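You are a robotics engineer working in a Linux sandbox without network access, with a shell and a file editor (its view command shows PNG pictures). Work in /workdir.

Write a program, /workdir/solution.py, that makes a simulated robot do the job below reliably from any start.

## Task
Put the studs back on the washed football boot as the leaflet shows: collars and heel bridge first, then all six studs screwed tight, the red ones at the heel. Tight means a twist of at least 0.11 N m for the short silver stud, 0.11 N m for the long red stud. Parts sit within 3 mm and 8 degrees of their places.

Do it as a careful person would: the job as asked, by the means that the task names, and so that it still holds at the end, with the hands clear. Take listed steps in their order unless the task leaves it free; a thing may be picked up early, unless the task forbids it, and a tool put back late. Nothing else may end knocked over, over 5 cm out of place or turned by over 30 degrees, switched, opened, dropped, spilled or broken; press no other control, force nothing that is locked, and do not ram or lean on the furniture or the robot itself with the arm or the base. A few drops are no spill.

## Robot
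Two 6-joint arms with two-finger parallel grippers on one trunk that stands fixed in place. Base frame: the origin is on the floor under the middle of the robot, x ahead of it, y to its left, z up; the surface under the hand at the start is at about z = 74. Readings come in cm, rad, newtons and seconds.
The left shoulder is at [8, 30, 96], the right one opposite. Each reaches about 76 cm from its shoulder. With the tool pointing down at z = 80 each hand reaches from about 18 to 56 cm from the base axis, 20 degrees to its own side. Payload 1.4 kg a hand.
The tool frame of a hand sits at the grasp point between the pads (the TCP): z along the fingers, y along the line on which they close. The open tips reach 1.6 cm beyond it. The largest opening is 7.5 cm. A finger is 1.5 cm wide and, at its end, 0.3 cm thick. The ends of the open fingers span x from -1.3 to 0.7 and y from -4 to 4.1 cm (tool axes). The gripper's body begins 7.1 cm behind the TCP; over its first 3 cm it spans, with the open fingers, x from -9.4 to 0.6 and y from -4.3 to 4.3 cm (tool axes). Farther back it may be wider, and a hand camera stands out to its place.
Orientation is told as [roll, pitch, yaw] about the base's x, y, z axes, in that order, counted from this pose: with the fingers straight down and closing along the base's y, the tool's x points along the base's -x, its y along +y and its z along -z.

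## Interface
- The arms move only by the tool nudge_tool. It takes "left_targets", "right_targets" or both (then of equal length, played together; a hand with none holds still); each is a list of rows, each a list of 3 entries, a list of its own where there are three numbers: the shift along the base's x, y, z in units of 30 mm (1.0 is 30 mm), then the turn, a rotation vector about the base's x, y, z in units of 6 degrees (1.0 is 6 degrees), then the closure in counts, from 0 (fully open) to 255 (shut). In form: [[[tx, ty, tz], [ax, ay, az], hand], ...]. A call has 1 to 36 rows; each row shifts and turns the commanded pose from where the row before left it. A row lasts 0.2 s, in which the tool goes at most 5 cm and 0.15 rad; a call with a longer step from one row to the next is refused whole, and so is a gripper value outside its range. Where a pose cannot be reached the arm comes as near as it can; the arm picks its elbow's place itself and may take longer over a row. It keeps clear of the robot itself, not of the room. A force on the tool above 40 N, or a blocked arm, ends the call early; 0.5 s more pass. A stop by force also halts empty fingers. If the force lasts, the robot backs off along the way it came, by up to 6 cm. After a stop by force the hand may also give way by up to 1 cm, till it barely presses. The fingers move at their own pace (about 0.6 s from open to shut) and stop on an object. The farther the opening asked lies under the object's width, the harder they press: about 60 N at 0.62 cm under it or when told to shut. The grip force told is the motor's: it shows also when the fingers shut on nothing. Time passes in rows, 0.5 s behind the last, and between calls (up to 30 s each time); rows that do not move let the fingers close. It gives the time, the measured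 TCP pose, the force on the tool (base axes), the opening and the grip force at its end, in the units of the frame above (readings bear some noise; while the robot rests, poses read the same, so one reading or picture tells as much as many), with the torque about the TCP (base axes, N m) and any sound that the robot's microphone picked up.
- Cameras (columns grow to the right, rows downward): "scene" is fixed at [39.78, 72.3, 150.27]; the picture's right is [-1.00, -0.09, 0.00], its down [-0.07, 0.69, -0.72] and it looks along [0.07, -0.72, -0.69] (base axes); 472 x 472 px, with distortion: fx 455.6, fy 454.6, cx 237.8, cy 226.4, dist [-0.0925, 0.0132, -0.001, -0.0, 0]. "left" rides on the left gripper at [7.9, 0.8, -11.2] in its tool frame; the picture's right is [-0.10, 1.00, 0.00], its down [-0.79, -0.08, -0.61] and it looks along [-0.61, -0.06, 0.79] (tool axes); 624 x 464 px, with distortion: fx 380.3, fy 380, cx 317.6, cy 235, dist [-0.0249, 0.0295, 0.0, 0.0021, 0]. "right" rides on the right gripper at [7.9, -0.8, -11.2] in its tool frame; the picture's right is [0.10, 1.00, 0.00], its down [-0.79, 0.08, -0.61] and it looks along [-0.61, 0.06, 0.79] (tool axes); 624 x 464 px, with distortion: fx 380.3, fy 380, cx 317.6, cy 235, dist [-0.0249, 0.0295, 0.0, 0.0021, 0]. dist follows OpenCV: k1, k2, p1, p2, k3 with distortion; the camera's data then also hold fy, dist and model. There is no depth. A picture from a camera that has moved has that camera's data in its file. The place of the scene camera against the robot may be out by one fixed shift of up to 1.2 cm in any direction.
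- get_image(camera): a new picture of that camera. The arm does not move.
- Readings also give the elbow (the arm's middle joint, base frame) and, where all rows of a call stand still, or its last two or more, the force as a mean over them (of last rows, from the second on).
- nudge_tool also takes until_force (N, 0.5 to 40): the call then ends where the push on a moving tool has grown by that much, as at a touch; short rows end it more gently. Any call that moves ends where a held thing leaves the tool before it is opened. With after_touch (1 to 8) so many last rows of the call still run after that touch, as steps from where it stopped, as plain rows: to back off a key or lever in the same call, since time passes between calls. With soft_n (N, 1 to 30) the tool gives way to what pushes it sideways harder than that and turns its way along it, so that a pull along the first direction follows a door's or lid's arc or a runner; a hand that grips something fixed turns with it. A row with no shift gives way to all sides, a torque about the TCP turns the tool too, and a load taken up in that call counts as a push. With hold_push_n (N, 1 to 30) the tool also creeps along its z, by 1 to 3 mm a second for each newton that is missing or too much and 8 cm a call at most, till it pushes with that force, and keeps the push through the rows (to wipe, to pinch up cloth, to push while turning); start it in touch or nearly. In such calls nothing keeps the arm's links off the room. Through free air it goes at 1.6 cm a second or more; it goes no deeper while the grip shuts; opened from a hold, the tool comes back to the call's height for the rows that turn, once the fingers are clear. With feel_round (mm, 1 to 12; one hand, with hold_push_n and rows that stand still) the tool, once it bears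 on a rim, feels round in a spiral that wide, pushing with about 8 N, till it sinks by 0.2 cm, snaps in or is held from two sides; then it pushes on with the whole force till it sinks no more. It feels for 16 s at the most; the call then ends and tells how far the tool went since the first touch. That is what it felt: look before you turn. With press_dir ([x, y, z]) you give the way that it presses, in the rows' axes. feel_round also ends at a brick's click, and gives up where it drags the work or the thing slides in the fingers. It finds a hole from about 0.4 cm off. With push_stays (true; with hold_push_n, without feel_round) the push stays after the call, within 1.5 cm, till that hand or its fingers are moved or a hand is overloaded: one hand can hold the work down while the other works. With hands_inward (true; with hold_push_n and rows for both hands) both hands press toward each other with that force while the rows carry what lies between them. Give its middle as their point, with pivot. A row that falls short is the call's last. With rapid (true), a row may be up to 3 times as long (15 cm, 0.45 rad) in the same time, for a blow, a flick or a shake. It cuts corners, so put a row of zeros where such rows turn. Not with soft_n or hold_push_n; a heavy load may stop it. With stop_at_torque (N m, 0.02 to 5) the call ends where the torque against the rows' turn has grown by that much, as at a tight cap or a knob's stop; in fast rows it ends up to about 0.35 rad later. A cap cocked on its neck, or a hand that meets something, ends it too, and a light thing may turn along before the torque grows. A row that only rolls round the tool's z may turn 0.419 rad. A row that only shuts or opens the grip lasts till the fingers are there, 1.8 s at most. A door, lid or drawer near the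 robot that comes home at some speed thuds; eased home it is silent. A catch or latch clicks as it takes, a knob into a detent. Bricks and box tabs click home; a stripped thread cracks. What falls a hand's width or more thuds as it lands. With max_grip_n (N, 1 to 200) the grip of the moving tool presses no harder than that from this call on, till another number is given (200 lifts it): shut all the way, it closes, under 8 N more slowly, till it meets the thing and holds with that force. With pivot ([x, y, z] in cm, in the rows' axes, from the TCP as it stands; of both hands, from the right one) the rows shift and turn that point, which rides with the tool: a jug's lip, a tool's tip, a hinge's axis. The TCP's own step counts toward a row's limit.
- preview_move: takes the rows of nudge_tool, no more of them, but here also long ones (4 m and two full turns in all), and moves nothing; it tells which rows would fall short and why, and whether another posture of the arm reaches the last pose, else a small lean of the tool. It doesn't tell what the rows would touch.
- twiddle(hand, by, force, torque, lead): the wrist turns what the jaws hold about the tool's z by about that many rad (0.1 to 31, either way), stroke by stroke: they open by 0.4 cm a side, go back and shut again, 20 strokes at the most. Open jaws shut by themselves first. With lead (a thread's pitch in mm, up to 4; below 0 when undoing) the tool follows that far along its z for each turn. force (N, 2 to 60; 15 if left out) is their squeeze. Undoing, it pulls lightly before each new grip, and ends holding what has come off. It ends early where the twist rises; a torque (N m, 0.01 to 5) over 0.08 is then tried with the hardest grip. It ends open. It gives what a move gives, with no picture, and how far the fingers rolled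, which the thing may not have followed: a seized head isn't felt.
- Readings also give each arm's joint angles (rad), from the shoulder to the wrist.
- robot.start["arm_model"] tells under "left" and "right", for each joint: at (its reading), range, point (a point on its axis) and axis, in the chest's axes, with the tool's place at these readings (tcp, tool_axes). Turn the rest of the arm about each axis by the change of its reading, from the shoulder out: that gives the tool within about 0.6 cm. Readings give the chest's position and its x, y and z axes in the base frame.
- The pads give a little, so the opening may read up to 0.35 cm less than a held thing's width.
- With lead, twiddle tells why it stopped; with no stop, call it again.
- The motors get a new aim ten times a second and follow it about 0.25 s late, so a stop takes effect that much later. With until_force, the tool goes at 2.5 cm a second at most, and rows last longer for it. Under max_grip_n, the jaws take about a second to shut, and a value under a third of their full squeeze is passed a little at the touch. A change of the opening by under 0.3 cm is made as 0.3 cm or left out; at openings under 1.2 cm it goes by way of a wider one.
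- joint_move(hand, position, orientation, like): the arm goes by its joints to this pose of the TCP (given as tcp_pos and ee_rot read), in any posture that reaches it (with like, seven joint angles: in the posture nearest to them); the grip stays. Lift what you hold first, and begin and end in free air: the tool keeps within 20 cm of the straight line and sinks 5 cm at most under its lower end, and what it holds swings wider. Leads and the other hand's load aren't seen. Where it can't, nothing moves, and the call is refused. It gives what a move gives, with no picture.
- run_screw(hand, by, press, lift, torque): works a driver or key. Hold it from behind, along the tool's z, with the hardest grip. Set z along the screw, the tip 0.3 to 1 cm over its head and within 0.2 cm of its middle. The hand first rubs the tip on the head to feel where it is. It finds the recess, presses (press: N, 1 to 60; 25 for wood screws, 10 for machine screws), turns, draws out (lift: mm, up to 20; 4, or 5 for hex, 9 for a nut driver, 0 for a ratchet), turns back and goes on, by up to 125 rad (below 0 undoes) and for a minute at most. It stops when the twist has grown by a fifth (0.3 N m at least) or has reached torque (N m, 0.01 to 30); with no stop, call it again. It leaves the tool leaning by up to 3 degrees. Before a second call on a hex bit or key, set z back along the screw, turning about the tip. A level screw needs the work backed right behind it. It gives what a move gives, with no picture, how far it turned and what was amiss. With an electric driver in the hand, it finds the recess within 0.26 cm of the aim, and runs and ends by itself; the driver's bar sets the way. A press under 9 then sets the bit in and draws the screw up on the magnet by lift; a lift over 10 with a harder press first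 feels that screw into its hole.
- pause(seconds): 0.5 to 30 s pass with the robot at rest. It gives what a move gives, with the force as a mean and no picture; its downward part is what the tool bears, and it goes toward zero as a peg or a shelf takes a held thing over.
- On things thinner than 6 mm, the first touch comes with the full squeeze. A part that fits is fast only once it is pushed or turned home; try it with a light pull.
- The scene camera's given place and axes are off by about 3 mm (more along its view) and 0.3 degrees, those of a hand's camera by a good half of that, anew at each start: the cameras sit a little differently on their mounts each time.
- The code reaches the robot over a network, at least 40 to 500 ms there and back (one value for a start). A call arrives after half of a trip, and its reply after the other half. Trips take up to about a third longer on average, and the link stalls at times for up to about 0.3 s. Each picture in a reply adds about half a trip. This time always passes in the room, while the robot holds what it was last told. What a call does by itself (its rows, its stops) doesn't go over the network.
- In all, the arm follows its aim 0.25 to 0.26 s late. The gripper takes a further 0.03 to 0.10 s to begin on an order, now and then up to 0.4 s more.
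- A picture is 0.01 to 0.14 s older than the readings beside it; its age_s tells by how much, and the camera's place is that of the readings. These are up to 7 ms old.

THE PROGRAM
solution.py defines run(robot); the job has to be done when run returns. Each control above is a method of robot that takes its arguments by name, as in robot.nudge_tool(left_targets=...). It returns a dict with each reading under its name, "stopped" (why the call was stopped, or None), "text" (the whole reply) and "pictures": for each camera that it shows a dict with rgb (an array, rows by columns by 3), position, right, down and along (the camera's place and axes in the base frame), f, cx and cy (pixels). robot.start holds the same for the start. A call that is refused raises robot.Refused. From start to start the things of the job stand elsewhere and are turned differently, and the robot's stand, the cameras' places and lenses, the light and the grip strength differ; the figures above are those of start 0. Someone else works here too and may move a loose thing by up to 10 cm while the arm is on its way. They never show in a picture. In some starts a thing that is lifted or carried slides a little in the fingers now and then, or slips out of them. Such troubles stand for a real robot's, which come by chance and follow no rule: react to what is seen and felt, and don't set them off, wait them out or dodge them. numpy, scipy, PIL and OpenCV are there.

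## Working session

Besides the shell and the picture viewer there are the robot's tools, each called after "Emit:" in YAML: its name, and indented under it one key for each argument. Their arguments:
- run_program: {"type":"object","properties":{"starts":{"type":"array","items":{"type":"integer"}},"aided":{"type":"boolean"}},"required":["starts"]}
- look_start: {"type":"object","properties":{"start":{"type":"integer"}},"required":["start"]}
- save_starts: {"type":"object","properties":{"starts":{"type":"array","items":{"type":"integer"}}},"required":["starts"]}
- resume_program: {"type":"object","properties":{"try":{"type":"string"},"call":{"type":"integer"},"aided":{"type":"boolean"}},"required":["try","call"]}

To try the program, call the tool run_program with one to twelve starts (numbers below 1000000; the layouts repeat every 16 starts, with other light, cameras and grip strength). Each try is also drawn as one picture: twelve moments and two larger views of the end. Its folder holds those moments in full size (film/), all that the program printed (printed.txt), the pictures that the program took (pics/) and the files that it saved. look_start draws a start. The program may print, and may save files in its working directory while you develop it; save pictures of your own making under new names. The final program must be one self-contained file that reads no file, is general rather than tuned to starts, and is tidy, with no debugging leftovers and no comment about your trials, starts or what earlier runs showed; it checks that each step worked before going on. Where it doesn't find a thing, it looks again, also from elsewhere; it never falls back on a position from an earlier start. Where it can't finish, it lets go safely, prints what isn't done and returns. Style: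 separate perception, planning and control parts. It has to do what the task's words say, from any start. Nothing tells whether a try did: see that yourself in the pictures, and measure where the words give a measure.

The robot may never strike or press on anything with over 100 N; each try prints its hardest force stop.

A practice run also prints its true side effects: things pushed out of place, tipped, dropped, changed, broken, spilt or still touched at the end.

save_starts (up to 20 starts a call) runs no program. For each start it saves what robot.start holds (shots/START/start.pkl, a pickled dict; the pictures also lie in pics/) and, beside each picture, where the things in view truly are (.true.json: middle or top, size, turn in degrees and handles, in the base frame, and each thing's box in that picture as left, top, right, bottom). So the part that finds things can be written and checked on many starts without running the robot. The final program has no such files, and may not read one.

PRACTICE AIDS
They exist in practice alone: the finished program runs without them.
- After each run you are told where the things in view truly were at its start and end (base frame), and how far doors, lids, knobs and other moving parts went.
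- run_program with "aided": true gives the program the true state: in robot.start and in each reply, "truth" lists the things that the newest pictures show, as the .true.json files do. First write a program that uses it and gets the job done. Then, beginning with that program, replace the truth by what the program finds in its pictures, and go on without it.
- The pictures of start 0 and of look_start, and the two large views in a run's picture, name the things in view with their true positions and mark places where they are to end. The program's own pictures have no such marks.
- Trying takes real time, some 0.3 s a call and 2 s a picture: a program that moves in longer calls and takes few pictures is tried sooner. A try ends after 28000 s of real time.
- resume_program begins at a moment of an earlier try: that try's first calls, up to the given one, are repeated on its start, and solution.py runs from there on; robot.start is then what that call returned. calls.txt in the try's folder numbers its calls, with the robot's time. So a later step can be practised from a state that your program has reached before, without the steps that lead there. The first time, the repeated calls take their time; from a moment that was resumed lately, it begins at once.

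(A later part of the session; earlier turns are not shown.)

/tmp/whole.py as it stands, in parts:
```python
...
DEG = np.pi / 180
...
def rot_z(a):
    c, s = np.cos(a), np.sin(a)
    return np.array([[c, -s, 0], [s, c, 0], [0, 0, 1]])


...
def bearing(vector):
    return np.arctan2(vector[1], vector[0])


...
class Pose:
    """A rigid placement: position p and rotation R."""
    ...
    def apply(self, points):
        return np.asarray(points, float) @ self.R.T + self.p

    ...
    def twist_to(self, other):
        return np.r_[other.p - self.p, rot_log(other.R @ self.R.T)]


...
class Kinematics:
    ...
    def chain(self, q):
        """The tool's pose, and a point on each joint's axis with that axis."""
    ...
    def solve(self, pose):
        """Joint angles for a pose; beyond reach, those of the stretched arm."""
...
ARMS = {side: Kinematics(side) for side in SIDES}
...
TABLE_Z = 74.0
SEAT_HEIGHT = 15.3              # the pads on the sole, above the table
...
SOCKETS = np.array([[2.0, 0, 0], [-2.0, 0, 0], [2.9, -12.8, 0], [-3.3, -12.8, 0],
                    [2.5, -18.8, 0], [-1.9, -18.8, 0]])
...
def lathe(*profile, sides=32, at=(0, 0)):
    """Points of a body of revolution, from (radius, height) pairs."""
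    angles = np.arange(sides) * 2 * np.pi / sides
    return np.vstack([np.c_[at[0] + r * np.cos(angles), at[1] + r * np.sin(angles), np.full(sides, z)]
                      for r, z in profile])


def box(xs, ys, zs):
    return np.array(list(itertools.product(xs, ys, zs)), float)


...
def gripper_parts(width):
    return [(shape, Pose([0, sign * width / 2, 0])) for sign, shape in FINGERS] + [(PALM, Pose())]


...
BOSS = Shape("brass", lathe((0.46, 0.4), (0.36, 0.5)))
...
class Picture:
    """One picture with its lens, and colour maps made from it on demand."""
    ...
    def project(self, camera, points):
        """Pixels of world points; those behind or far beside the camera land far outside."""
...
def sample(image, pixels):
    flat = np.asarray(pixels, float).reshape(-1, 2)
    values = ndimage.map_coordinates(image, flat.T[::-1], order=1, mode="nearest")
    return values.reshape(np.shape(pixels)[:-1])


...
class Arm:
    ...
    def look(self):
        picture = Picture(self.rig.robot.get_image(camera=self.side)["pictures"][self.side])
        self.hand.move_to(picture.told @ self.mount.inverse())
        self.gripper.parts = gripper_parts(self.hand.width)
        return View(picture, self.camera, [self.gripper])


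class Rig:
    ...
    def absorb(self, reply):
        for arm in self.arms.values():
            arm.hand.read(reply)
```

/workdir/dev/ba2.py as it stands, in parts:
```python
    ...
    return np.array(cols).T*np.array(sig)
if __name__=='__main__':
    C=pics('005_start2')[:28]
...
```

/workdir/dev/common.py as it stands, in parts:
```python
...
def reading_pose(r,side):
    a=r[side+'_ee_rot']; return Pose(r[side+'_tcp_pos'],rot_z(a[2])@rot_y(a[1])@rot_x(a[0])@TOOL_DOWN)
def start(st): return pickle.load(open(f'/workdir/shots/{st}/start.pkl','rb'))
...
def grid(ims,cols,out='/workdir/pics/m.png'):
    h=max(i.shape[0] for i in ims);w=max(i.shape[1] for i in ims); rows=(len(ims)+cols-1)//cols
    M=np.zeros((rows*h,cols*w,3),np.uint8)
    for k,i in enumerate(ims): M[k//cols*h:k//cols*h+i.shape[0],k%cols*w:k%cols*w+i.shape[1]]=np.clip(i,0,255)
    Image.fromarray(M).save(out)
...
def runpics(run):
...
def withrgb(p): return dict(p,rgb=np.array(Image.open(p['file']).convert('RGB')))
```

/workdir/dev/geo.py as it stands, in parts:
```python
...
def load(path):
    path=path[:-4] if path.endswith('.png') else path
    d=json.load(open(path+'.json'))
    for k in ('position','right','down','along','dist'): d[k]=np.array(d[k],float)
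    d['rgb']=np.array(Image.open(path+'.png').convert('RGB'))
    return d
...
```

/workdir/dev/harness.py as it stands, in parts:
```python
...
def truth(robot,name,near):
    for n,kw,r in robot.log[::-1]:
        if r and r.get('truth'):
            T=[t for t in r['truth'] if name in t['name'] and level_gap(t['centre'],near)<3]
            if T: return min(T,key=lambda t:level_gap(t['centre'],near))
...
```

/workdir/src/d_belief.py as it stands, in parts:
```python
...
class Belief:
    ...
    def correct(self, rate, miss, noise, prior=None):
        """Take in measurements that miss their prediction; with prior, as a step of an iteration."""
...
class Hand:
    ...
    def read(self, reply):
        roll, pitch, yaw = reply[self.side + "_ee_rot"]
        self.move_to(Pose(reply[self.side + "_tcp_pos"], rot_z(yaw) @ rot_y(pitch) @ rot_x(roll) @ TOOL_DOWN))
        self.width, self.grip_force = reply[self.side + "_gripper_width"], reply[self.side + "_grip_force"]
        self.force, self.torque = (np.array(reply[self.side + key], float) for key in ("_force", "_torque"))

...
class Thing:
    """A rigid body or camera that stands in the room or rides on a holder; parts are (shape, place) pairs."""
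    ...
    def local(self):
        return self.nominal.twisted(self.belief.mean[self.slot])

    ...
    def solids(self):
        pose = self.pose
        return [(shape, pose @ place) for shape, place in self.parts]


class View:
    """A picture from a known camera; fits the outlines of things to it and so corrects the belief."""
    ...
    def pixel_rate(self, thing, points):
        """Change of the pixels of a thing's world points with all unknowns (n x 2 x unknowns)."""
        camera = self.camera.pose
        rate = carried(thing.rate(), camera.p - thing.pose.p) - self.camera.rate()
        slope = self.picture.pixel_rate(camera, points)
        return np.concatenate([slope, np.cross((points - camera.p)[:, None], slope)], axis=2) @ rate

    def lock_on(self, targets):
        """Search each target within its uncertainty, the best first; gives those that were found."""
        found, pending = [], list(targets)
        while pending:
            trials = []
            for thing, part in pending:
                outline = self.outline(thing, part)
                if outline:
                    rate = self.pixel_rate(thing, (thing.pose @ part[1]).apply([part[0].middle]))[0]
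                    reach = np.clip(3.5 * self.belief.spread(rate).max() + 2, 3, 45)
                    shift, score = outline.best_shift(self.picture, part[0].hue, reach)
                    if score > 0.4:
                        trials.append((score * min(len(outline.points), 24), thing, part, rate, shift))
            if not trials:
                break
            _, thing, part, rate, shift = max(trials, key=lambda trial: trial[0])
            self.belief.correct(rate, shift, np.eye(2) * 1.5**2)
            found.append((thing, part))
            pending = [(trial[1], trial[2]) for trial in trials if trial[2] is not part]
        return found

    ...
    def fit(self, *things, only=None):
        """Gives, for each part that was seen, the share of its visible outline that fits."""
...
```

View /workdir/pics/m.png

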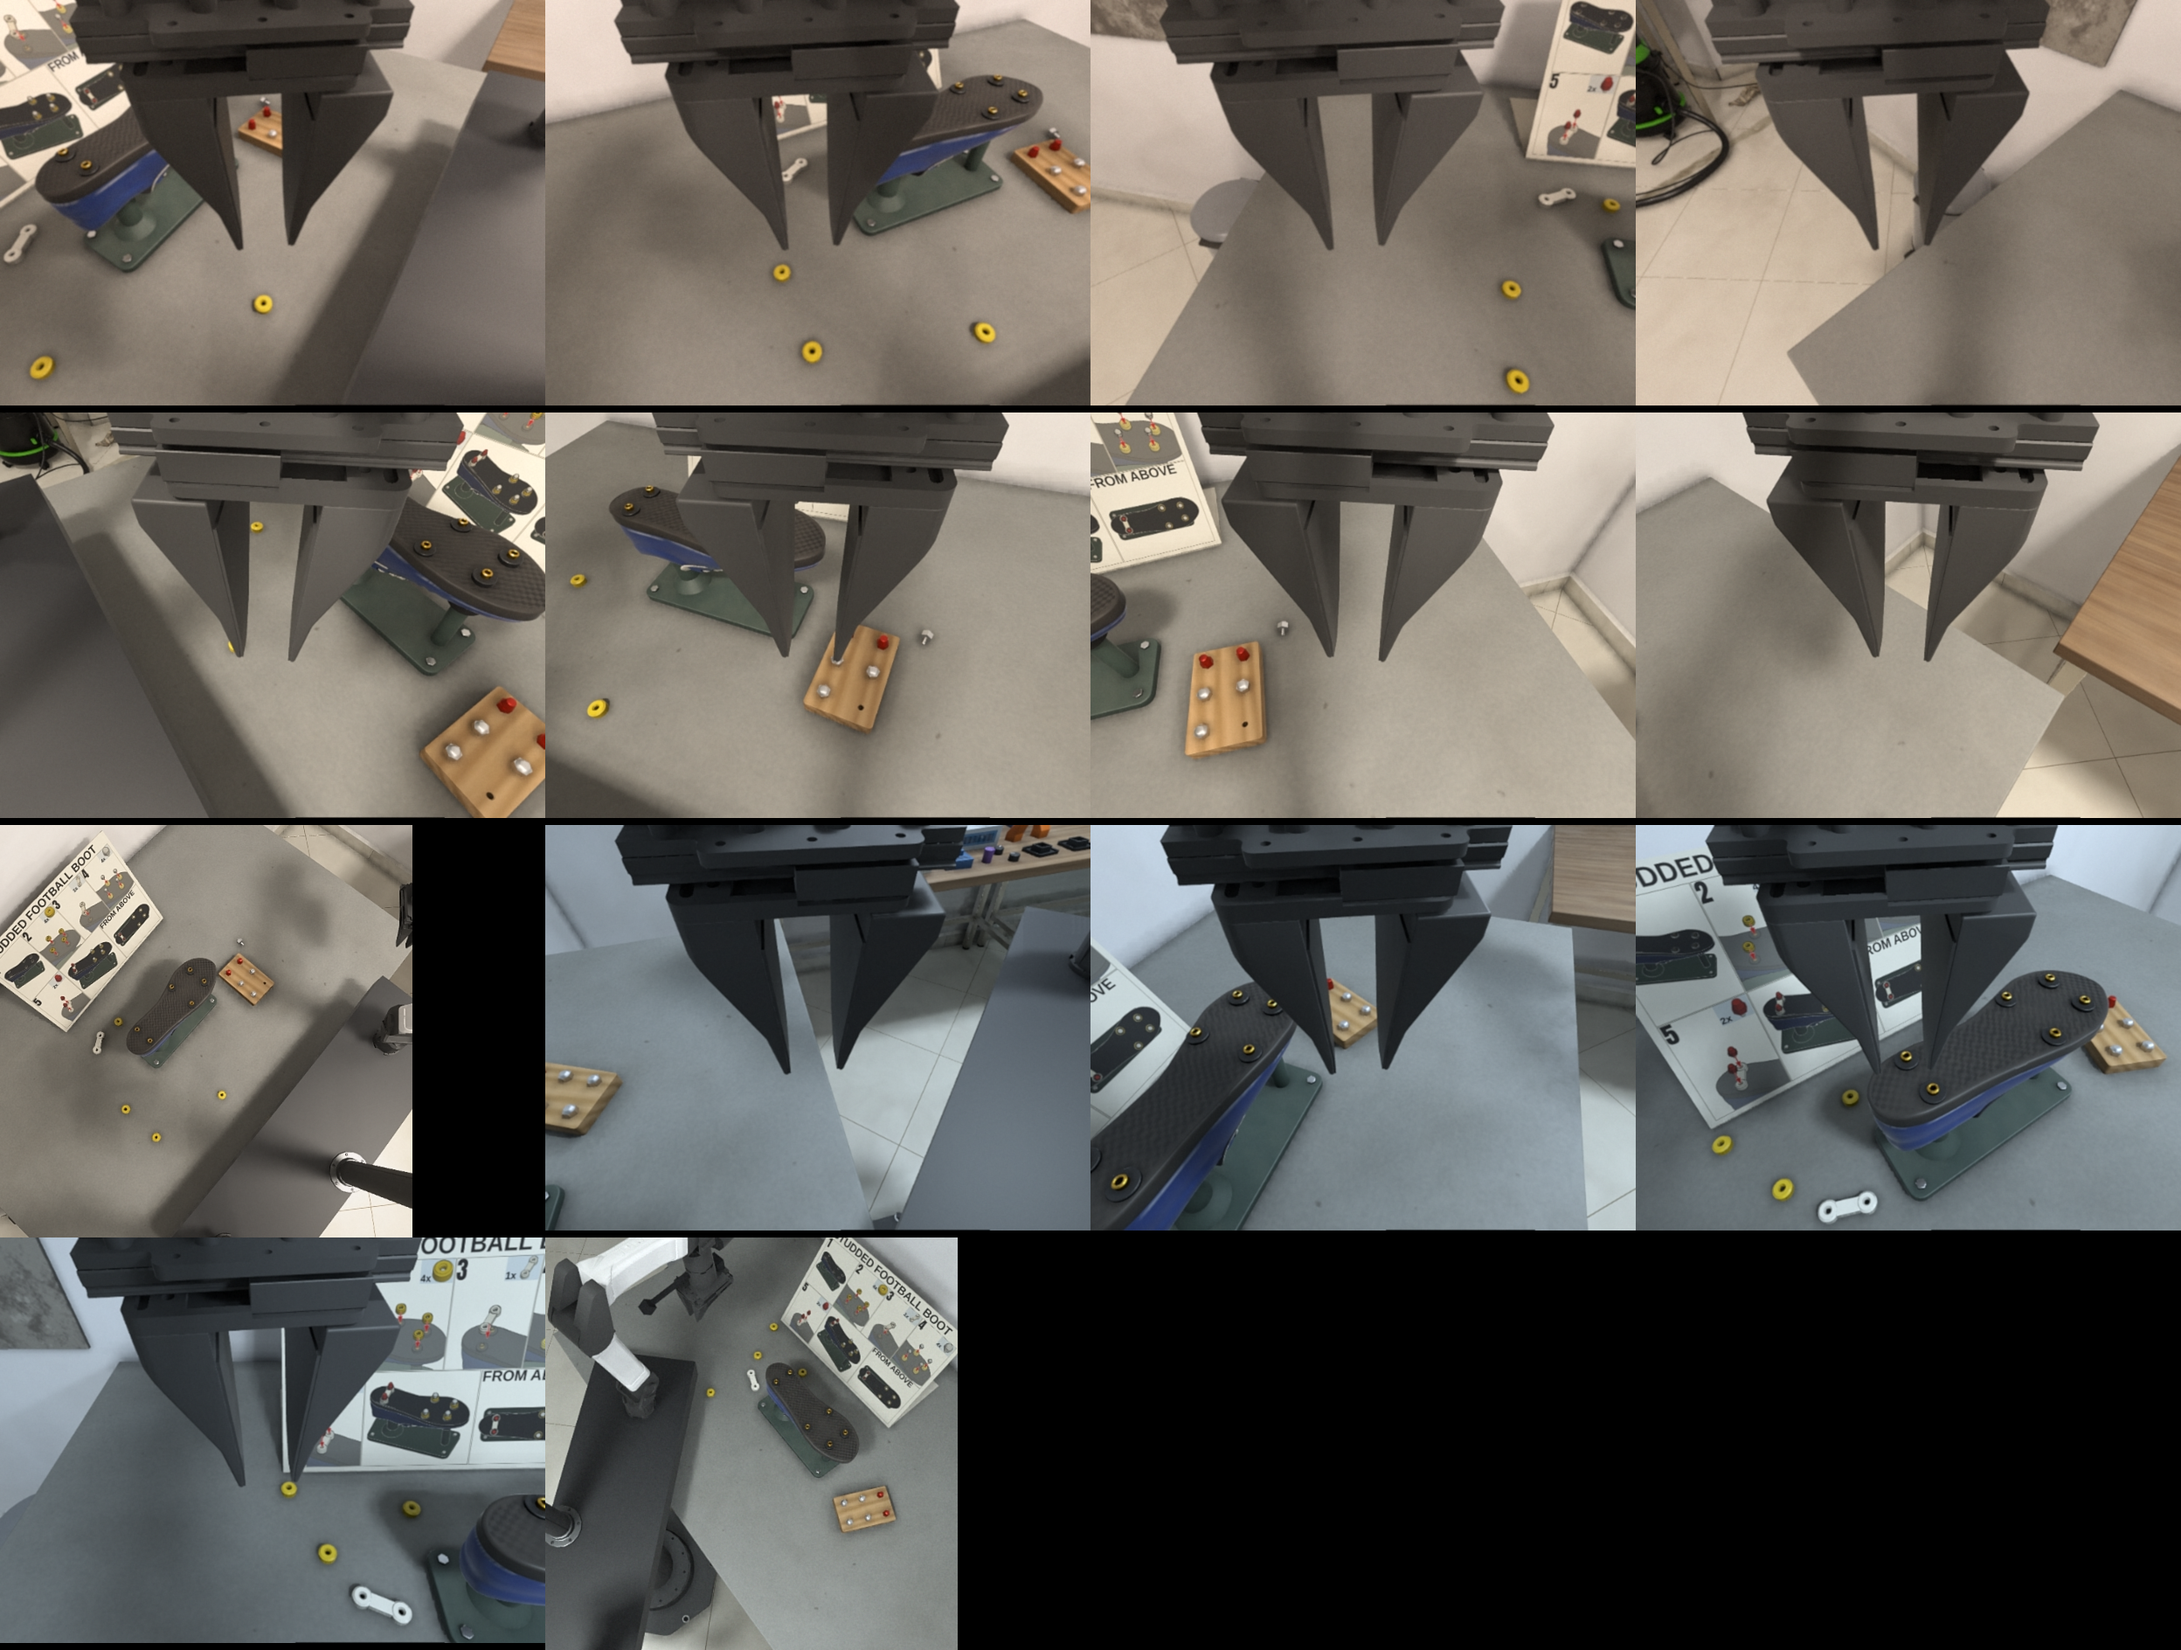

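```bash
cd /workdir/dev; cat > t13.py <<'E'
from common import *
def runs(): return sorted(glob.glob('/workdir/runs/01[23]_start*'),key=lambda d:int(d.split('start')[1]))
def top(pic,cam,z,lo=(0,-75),hi=(100,85),k=4):
    xs=np.arange(hi[0],lo[0],-1/k); ys=np.arange(hi[1],lo[1],-1/k); X,Y=np.meshgrid(xs,ys,indexing='ij')
    u=pic.project(cam,np.c_[X.ravel(),Y.ravel(),np.full(X.size,z)]).reshape(*X.shape,2).astype(np.float32)
    return cv2.remap(pic.rgb,u[...,0],u[...,1],cv2.INTER_LINEAR)
if __name__=='__main__':
    ims=[]
    for d in runs():
        c,p,l,n=runpics(os.path.basename(d))[-1]; pic=Picture(withrgb(p)); im=top(pic,pic.told,74.5,k=3.2); cv2.putText(im,d.split('start')[1],(5,25),0,.9,(255,0,0),2); ims.append(im)
    grid(ims,4)
E
python t13.py
```

```text
(no output)
```

View /workdir/pics/m.png

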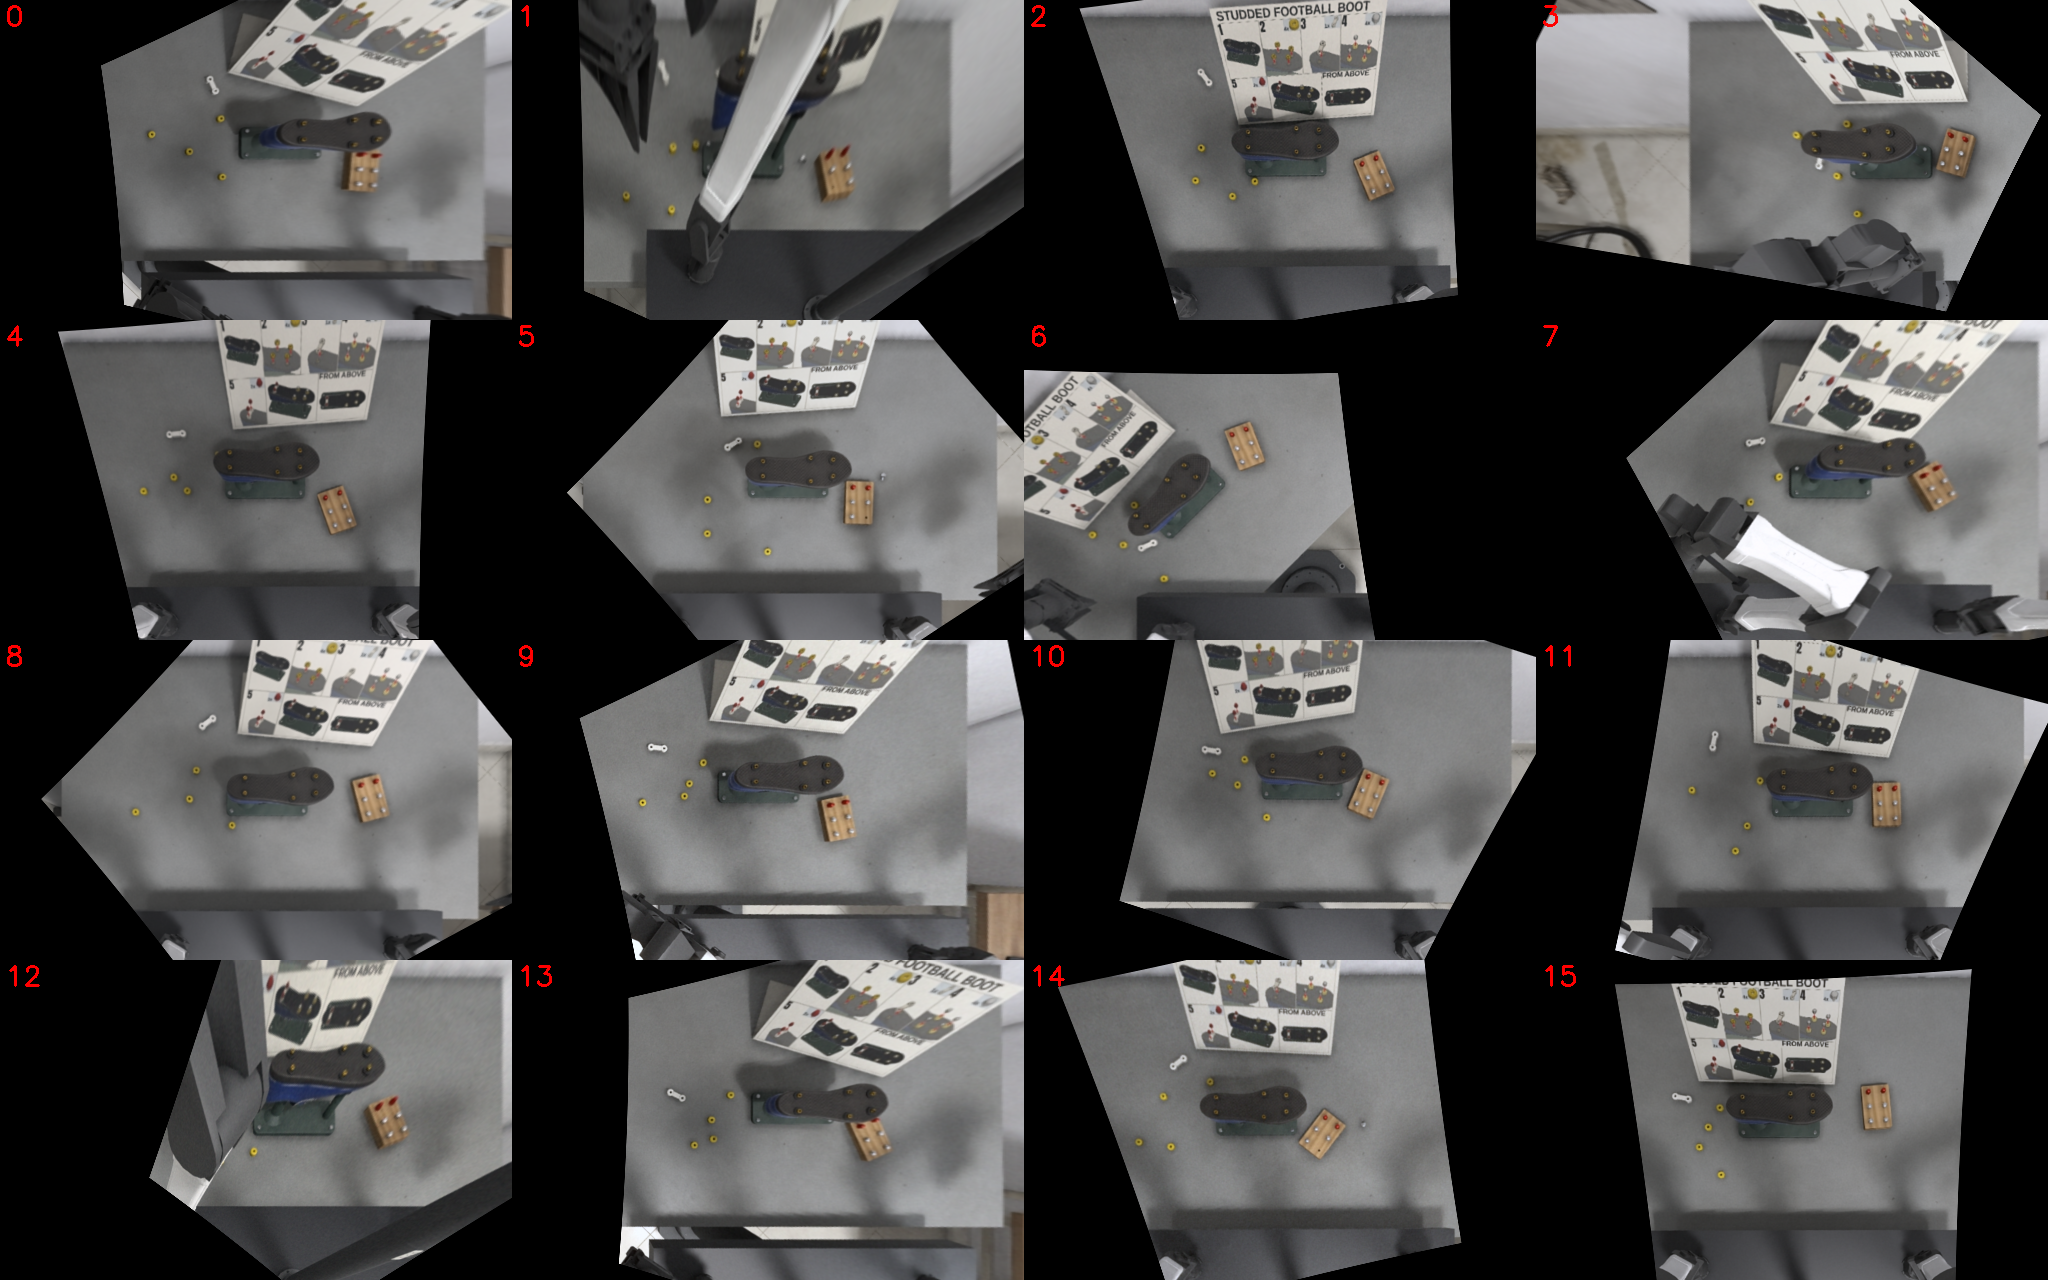

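```bash
cd /workdir; cat > src/e_finding.py <<'E'

# =============================================================================
# Perception: finding things
# =============================================================================

class TopView:
    """A view redrawn from straight above on one level; clear marks the cells that nothing known hides."""

    def __init__(self, view, centre, half, scale, covers=()):
        self.scale, self.corner = scale, np.array(centre, float) - [half, half, 0]
        picture, camera, count = view.picture, view.camera.pose, int(2 * half)
        cells = (np.stack(np.meshgrid(np.arange(count), np.arange(count)), axis=-1) + 0.5) * scale - 0.5
        pixels = picture.project(camera, self.place(cells.reshape(-1, 2))).reshape(count, count, 2)
        pixels = cv2.resize(pixels.astype(np.float32), None, fx=scale, fy=scale)
        free = np.ones(picture.grey.shape, np.uint8)
        for shape, pose in [solid for thing in (*view.covers, *covers) for solid in thing.solids()]:
            for piece in shape.pieces:
                points = pose.apply(piece)
                points = points[camera.local(points)[:, 2] > 0.6]
                if len(points) > 2:
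                    cv2.fillConvexPoly(free, cv2.convexHull(np.rint(picture.project(camera, points)).astype(np.int32)), 0)
        free = cv2.erode(free, np.ones((7, 7), np.uint8), borderValue=0)
        self.eye = camera.p
        self.clear = cv2.remap(free, pixels, None, cv2.INTER_NEAREST) > 0
        self.rgb = cv2.remap(picture.rgb, pixels, None, cv2.INTER_LINEAR)
        self.grey = self.rgb.mean(axis=2)

    def place(self, cells):
        cells = np.atleast_2d(cells)
        return self.corner + np.c_[(cells + 0.5) / self.scale, np.zeros(len(cells))]

    def cell(self, points):
        return (np.asarray(points)[..., :2] - self.corner[:2]) * self.scale - 0.5

    def blurred(self, image, sigma):
        return cv2.GaussianBlur(np.float32(image), (0, 0), sigma * self.scale)

    def typical(self, image, span):
        return cv2.medianBlur(np.clip(image, 0, 255).astype(np.uint8), int(span * self.scale) | 1).astype(np.float32)


def find_sockets(view):
    """The boot's pose, with the numbers and pixels of the brass sockets that show; None where it doesn't."""
    top = TopView(view, [45, 0, TABLE_Z + SEAT_HEIGHT + BOSS.middle[2]], 64, 5)
    warmth = (top.rgb[..., 0] - top.rgb[..., 2]) * top.clear
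    glint = top.blurred(warmth, 0.35) - top.blurred(warmth, 1.0)
    dark = top.typical(top.grey, 3.5) < 0.8 * np.median(view.picture.grey[view.picture.grey > 70])
    rows, columns = np.nonzero((glint == ndimage.maximum_filter(glint, 9)) & (glint > 3) & dark & top.clear)
    order = np.argsort(-glint[rows, columns])[:24]
    places = top.place(np.c_[columns, rows][order])
    spots, pattern = places[:, 0] + 1j * places[:, 1], SOCKETS[:, 0] + 1j * SOCKETS[:, 1]
    sole = box(np.linspace(-1, 1, 3), np.linspace(-17, -2, 16), (0,))
    best, result = 0.0, None
    for (i, j), (a, b) in itertools.product(itertools.permutations(range(len(spots)), 2),
                                            ((0, 5), (1, 4), (0, 3), (1, 2), (2, 5), (3, 4))):
        turn = (spots[j] - spots[i]) / (pattern[b] - pattern[a])
        if not 0.82 < abs(turn) < 1.22:
            continue
        origin = spots[i] - turn * pattern[a]
        gaps = np.abs(origin + turn * pattern[:, None] - spots)
        seen = gaps.min(axis=1) < 0.8
        score = np.sum(1.2 - gaps.min(axis=1)[seen])
        if seen.sum() >= 4 and score > best:
            pose = Pose([origin.real, origin.imag, TABLE_Z + SEAT_HEIGHT], rot_z(np.angle(turn)))
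            if sample(np.float32(dark), top.cell(pose.apply(sole))).mean() > 0.9:
                pixels = view.picture.project(view.camera.pose, places[gaps.argmin(axis=1)[seen]])
                best, result = score, (pose, np.flatnonzero(seen), pixels)
    return result
E
python - <<'E'
import re
s=open('/workdir/src/d_belief.py').read()
s=s.replace('''    def lock_on(self, targets):''','''    def tie(self, thing, points, pixels, noise=2.0):
        """Correct the belief so that points of a thing fall on these pixels."""
        prior = self.belief.mean.copy(), self.belief.cov.copy()
        for _ in range(3):
            world = thing.pose.apply(points)
            miss = (pixels - self.picture.project(self.camera.pose, world)).ravel()
            self.belief.correct(np.vstack(self.pixel_rate(thing, world)), miss, np.eye(len(miss)) * noise**2, prior)

    def lock_on(self, targets):''')
open('/workdir/src/d_belief.py','w').write(s)
E
cd dev; cat > replay.py <<'E'
from common import *
def runs(pat='01[23]'): return [os.path.basename(d) for d in sorted(glob.glob('/workdir/runs/%s_start*'%pat),key=lambda d:int(d.split('start')[1]))]
class Fake:
    def __init__(s,run):
        d=glob.glob('/workdir/runs/'+run)[0]; s.log=pickle.load(open(d+'/log.pkl','rb')); s.start=dict(s.log[0][2])
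        s.start['pictures']={c:withrgb(dict(p,file=d+'/pics/000_%s.png'%c)) for c,p in s.start['pictures'].items()}
        s.pics=iter(runpics(run)); s.truth={}
        for n,kw,r in s.log:
            for t in (r or {}).get('truth') or []: s.truth[(t['name'],round(t['centre'][0]),round(t['centre'][1]))]=t
    def get_image(s,camera):
        c,p,l,n=next(s.pics); assert c==camera; return {'pictures':{c:withrgb(p)}}
def views(run):
    f=Fake(run); rig=Rig(f); sc=Picture(f.start['pictures']['scene']); cam=Thing(rig.belief,sc.told,[.7]*3+[.005]*3)
    yield f,rig,'scene',View(sc,cam,[])
    for A in rig.arms.values():
        A.gripper.parts=gripper_parts(7.5); v=View(Picture(f.start['pictures'][A.side]),A.camera,[A.gripper]); v.fit(A.gripper); yield f,rig,A.side,v
    for n,kw,r in f.log[1:]:
        if r and 'left_tcp_pos' in r: rig.absorb(r)
        if n=='get_image':
            c=kw['camera']
            yield f,rig,c,(View(Picture(f.get_image(c)['pictures'][c]),cam,[]) if c=='scene' else rig.arms[c].look())
def wire(im,v,pose,piece,col):
    h=cv2.convexHull(np.rint(v.picture.project(v.camera.pose,pose.apply(piece))*8).astype(np.int32)); cv2.polylines(im,[h],True,col,1,cv2.LINE_AA,3)
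E
cat > t14.py <<'E'
from replay import *
keep=[]
for run in runs():
    boot=None; out=[]
    for k,(f,rig,c,v) in enumerate(views(run)):
        t=time.time(); r=find_sockets(v); t=time.time()-t
        if r:
            if boot is None: boot=Thing(rig.belief,r[0],[5,5,.3,0,0,.2],[(BOSS,Pose(p)) for p in SOCKETS])
            d=boot.pose.twist_to(r[0]); v.tie(boot,SOCKETS[r[1]]+BOSS.middle,r[2]); sh=v.fit(boot)
            out.append('%d%s:%d(%.1f,%.1f,%.0f)[%d]'%(k,c[0],len(r[1]),d[0],d[1],d[5]/DEG,sum(x>.6 for x in sh.values())))
            keep.append((run,k,c,v.picture,v.camera.pose,boot.pose))
    print(run[4:],'%.2f'%t,boot and (boot.pose.p,round(bearing(boot.pose.R[:,0])/DEG,1)),' '.join(out))
pickle.dump([(a,b,c,p.rgb.astype(np.uint8),p.focal,p.centre,p.dist,(cam.p,cam.R),(bo.p,bo.R)) for a,b,c,p,cam,bo in keep],open('/tmp/bootviews.pkl','wb'))
E
python t14.py
```

```text
start0 0.03 (array([48.92,  8.1 , 88.61]), np.float64(-2.1)) 0s:4(0.0,0.0,0)[4] 7r:4(2.7,-15.8,-99)[0] 11s:6(-0.8,0.3,3)[6]
start1 0.03 (array([51.52, 21.77, 89.24]), np.float64(-2.0)) 8r:4(0.0,0.0,0)[3]
start2 0.03 (array([50.44,  8.53, 88.39]), np.float64(-0.8)) 0s:6(0.0,0.0,0)[6] 3l:4(7.5,-7.1,-101)[0] 8r:4(-8.7,0.7,-49)[0] 11s:6(-0.6,-0.3,1)[6]
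start3 0.04 (array([ 50.1 , -17.91,  89.29]), np.float64(0.2)) 0s:6(0.0,0.0,0)[6] 8r:6(-0.2,-1.2,1)[6] 9r:4(-0.2,0.1,1)[3] 11s:6(-0.0,0.0,0)[6]
start4 0.04 (array([49.46, 10.95, 89.23]), np.float64(0.1)) 0s:6(0.0,0.0,0)[6] 11s:6(-0.1,0.1,-0)[6]
start5 0.03 (array([49.65,  7.58, 89.31]), np.float64(-0.2)) 0s:6(0.0,0.0,0)[6] 11s:6(0.1,0.1,-0)[6]
start6 0.03 (array([38.47, 40.31, 89.32]), np.float64(44.7)) 0s:4(0.0,0.0,0)[4] 4l:4(-1.7,-0.7,1)[4] 5l:6(0.2,-0.5,0)[6] 11s:6(-0.0,0.0,0)[6]
start7 0.03 (array([56.87,  2.11, 88.54]), np.float64(1.0)) 0s:5(0.0,0.0,0)[5] 4l:5(-0.8,-0.1,-3)[4] 7r:4(-5.5,-12.5,103)[0] 11s:6(-0.5,0.9,-0)[6]
start8 0.03 (array([43.37, 20.5 , 88.81]), np.float64(-2.1)) 0s:6(0.0,0.0,0)[6] 3l:4(4.0,16.7,-33)[1] 7r:4(14.0,-27.6,-98)[0] 11s:6(-0.1,0.1,0)[6]
start9 0.04 (array([52.71, 19.15, 89.3 ]), np.float64(-0.5)) 0s:5(0.0,0.0,0)[5] 3l:4(-7.8,8.9,0)[0] 11s:6(0.0,0.0,-0)[6]
start10 0.04 (array([58.25,  3.23, 88.96]), np.float64(-0.5)) 0s:6(0.0,0.0,0)[6] 3l:4(4.7,-2.9,-115)[0] 7r:4(-6.4,3.9,0)[4] 11s:6(-0.2,0.1,0)[6]
start11 0.03 (array([61.43, 14.77, 88.59]), np.float64(1.8)) 0s:6(0.0,0.0,0)[6] 3l:4(-8.0,9.2,34)[0] 7r:4(1.6,-0.9,-2)[4] 8r:4(-12.0,-30.9,155)[0] 11s:6(-0.4,0.0,0)[6]
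start12 0.03 (array([52.47,  2.94, 88.88]), np.float64(0.4)) 0s:6(0.0,0.0,0)[6] 7r:4(-8.7,-18.5,100)[0] 11s:6(-0.5,0.4,-0)[6]
start13 0.03 (array([54.4 ,  6.93, 89.39]), np.float64(0.0)) 0s:6(0.0,0.0,0)[6] 7r:4(-0.2,-1.8,-3)[4] 11s:6(0.0,0.0,-0)[6]
start14 0.03 (array([52.73, 23.51, 88.61]), np.float64(-0.4)) 0s:6(0.0,0.0,0)[6] 3l:4(9.1,-15.2,-78)[0] 8r:4(-17.1,-10.7,31)[1] 11s:6(-0.2,-0.2,0)[6]
start15 0.03 (array([30.73, 18.53, 87.94]), np.float64(0.2)) 0s:6(0.0,0.0,0)[6] 4l:5(-1.5,-0.6,-4)[5] 7r:4(-32.9,36.7,-3)[0] 8r:4(14.6,-72.9,-147)[0] 11s:6(-0.3,-0.3,-0)[6]
```

```bash
cd /workdir/dev; cat > t15.py <<'E'
from replay import *
D=pickle.load(open('/tmp/bootviews.pkl','rb'))
class V: pass
def mk(d):
    v=V(); p=Picture.__new__(Picture); p.focal,p.centre,p.dist=d[4:7]; p.rgb=d[3].astype(np.float32); v.picture=p; v.camera=V(); v.camera.pose=Pose(*d[7]); return v,Pose(*d[8])
def slab(z0,z1,*discs): return np.vstack([lathe((r,z0),(r,z1),sides=16,at=(x,y)) for x,y,r in discs])
P=[slab(-2.0,-.3,(0,0.3,3.8),(-.2,-13,5.0),(.3,-19.5,4.2)),
   np.vstack([slab(-2,-2,(0,0.3,3.6),(-.2,-13,4.7),(.3,-19.5,3.9)),slab(-8.5,-8.5,(0,0,2.8),(0,-5,2.8)),slab(-5,-5,(0,-19,2.5))]),
   box((-5.5,5.5),(3,-22),(-15.3,-14.5)),lathe((2.9,-14.5),(1.4,-12)),lathe((1.4,-14.5),(1.4,-8)),lathe((1.1,-14.5),(1.1,-4),at=(0,-19))]
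if __name__=='__main__':
  ims=[]
  for d in D:
    if (d[0][4:],d[1]) in (('start3',8),('start6',5),('start6',4),('start13',7),('start7',4),('start15',4),('start12',0),('start0',0),('start3',0)):
        v,b=mk(d); c=v.picture.project(v.camera.pose,b.apply([0,-9.5,-6]))[0]; half=int(19*v.picture.focal[0]/np.linalg.norm(v.camera.pose.p-b.p)); z=300/half
        im=cv2.warpAffine(d[3],np.array([[z,0,300-z*c[0]],[0,z,300-z*c[1]]]),(600,600),flags=cv2.INTER_CUBIC); im=np.clip(255*(im/255.)**.7,0,255).astype(np.uint8)
        v.picture.focal=v.picture.focal*z; v.picture.centre=(v.picture.centre-c)*z+300
        for p,col in zip(P,[(255,0,0),(255,255,0),(0,255,0),(0,255,255),(0,255,255),(0,255,255)]): wire(im,v,b,p,col)
        ims.append(im if d[2]=='scene' else im[::-1,::-1])
  grid(ims,3)
E
python t15.py
```

```text
(no output)
```

View /workdir/pics/m.png

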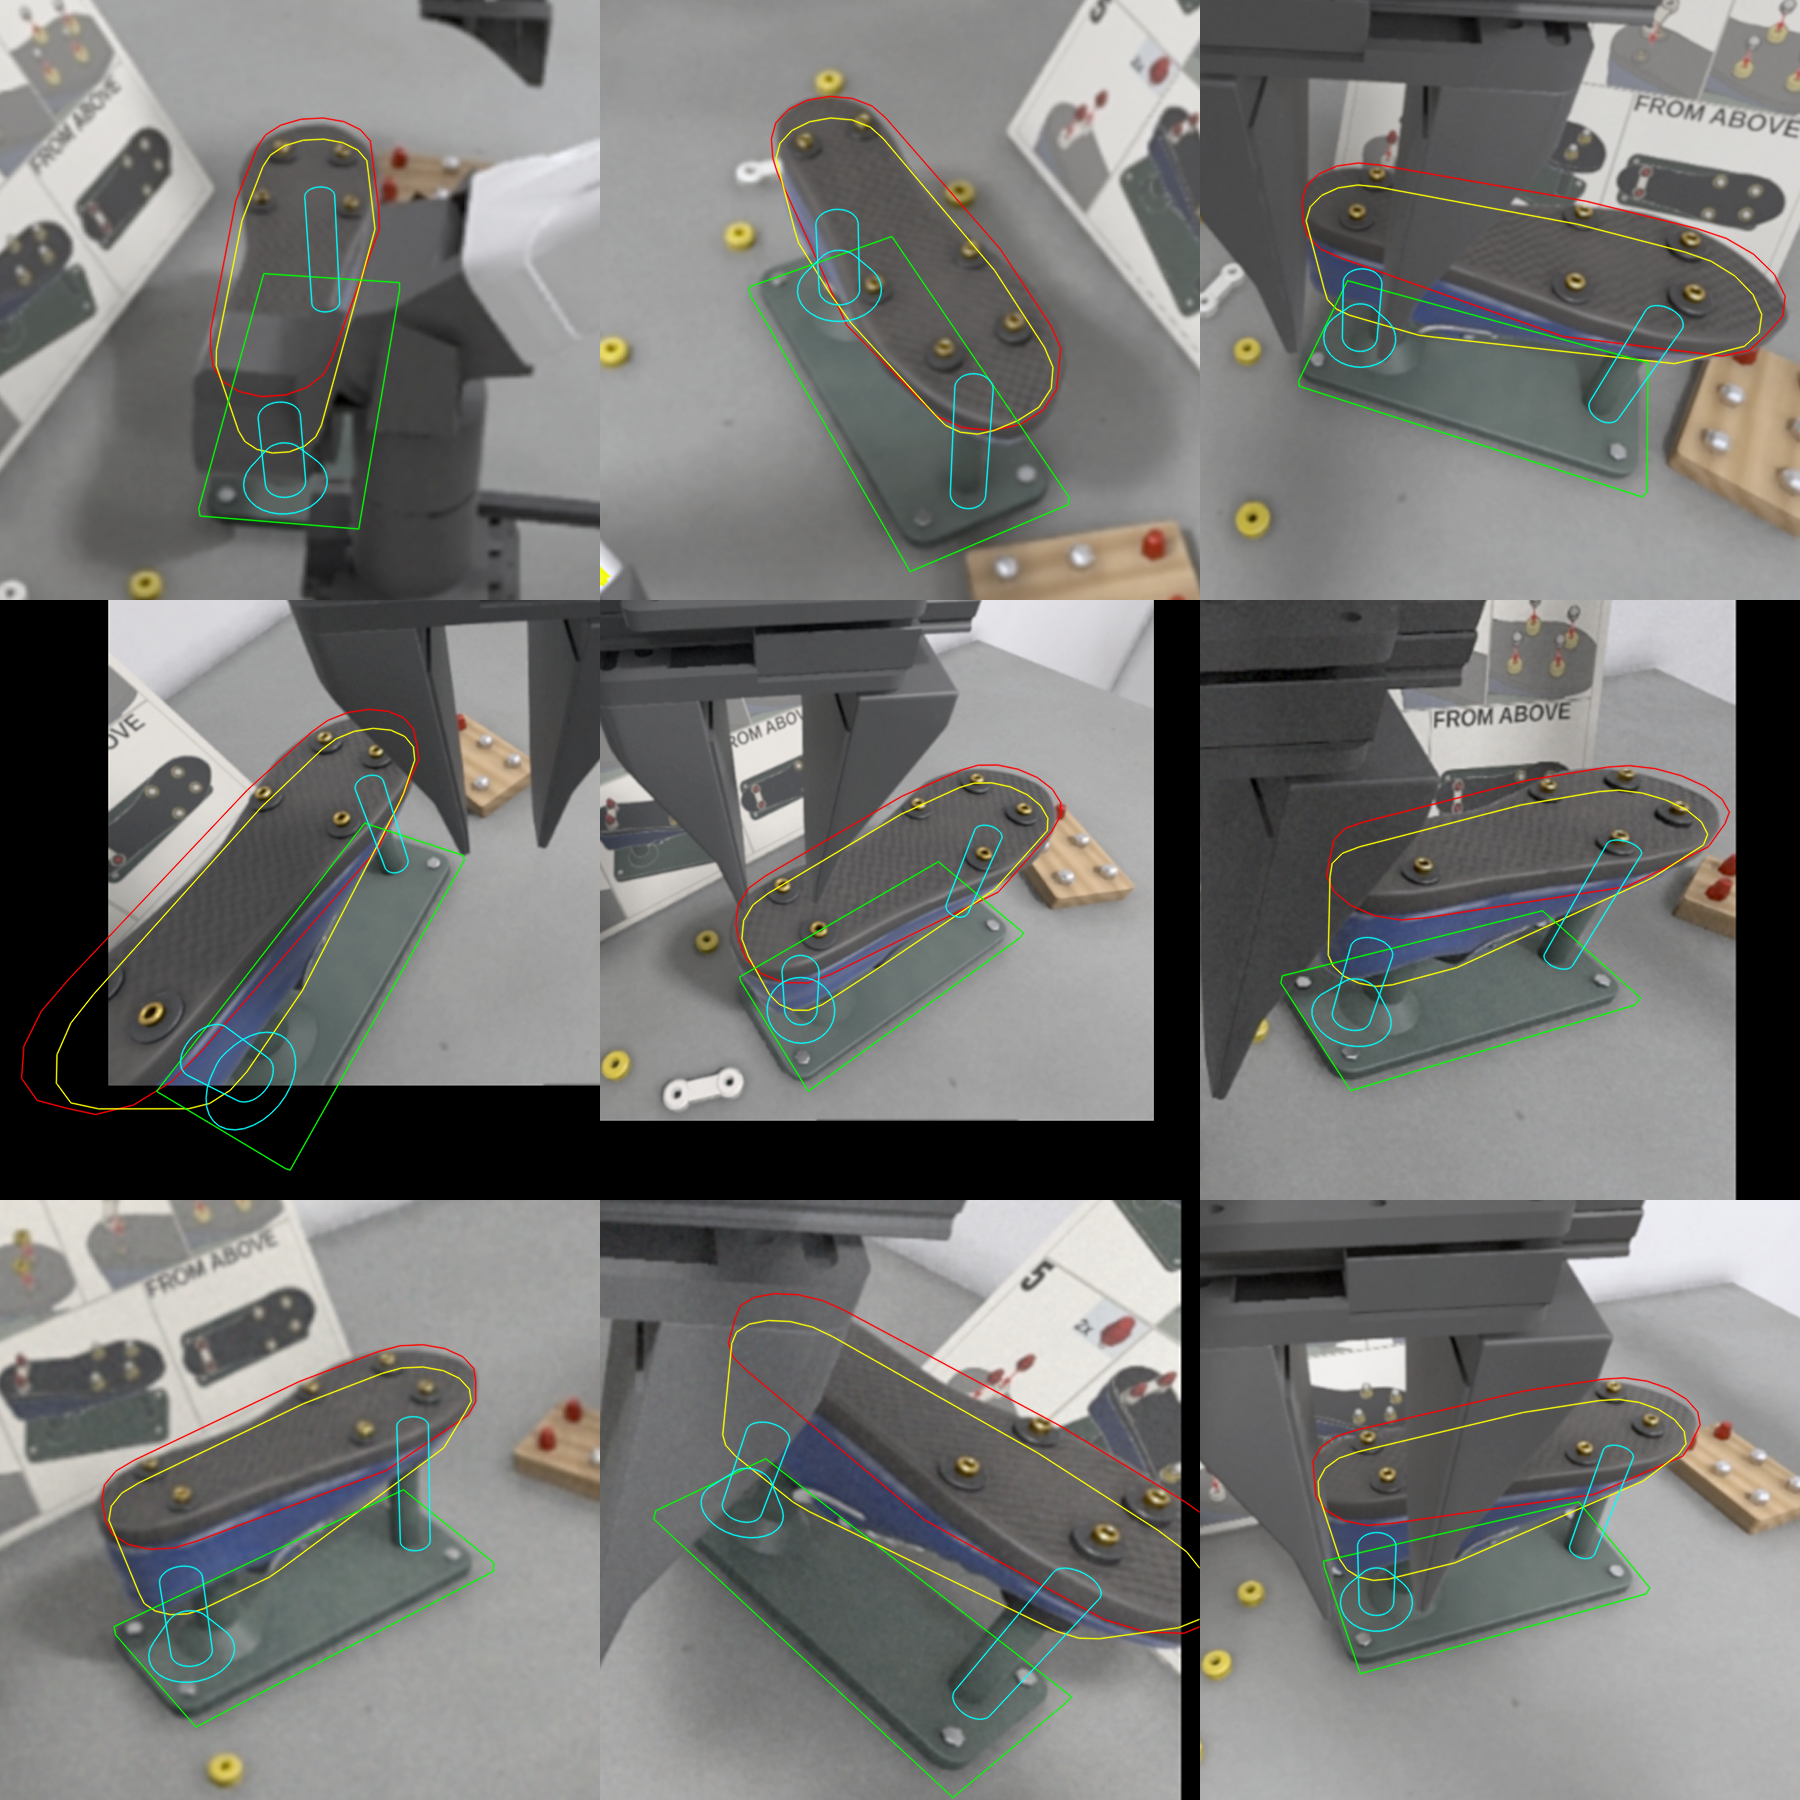

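```bash
cd /workdir/dev; cat > t16.py <<'E'
from replay import *
class V: pass
ims=[]
def ball(r): return np.vstack([lathe((r*np.cos(a),r*np.sin(a)),sides=12) for a in np.linspace(-1.5,1.5,9)])
for st,side in ((0,'left'),(9,'left'),(13,'left'),(1,'right'),(7,'right'),(5,'right')):
    s=start(st); p=Picture(s['pictures']['scene']); v=V(); v.picture=p; v.camera=V(); v.camera.pose=p.told
    T=reading_pose(s,side); q=ARMS[side].solve(T); _,pts,ax=ARMS[side].chain(q)
    c=p.project(p.told,T.apply([0,0,-13]))[0]; half=int(20*p.focal[0]/np.linalg.norm(p.told.p-T.p)); z=320/half
    im=cv2.warpAffine(s['pictures']['scene']['rgb'],np.array([[z,0,320-z*c[0]],[0,z,320-z*c[1]]]),(640,640),flags=cv2.INTER_CUBIC); im=np.clip(255*(im/255.)**.6,0,255).astype(np.uint8)
    p.focal=p.focal*z; p.centre=(p.centre-c)*z+320
    for sh,pl in gripper_parts(7.5): wire(im,v,T@pl,sh.pieces[0],(255,0,0))
    cam=Picture(s['pictures'][side]).told
    wire(im,v,cam,ball(.2),(255,255,0)); wire(im,v,cam,box((-1.2,1.2),(-1.2,1.2),(-2.4,0)),(255,255,0))
    wire(im,v,T,lathe((3.2,-10),(3.2,-19),at=(-4.4,0)),(0,255,0))
    wire(im,v,Pose(),np.vstack([ball(4)+pts[4],ball(4)+pts[3]]),(0,255,255))
    wire(im,v,Pose(),np.vstack([ball(4)+pts[2],ball(4)+pts[3]]),(255,0,255))
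    ims.append(im)
for st in (1,6,12):
    s=start(st); p=Picture(s['pictures']['scene']); v=V(); v.picture=p; v.camera=V(); v.camera.pose=p.told; z=640/472
    im=cv2.resize(s['pictures']['scene']['rgb'],(640,640)); p.focal*=z; p.centre*=z
    for x in (-12,0,10,14,18):
        for zz,col in ((86,(255,0,0)),(90,(0,255,0))):
            u=p.project(p.told,np.c_[np.full(21,x),np.linspace(-40,40,21),np.full(21,zz)]); cv2.polylines(im,[np.rint(u).astype(np.int32)],False,col,1)
    ims.append(im)
grid(ims,3)
E
python t16.py
```

```text
(no output)
```

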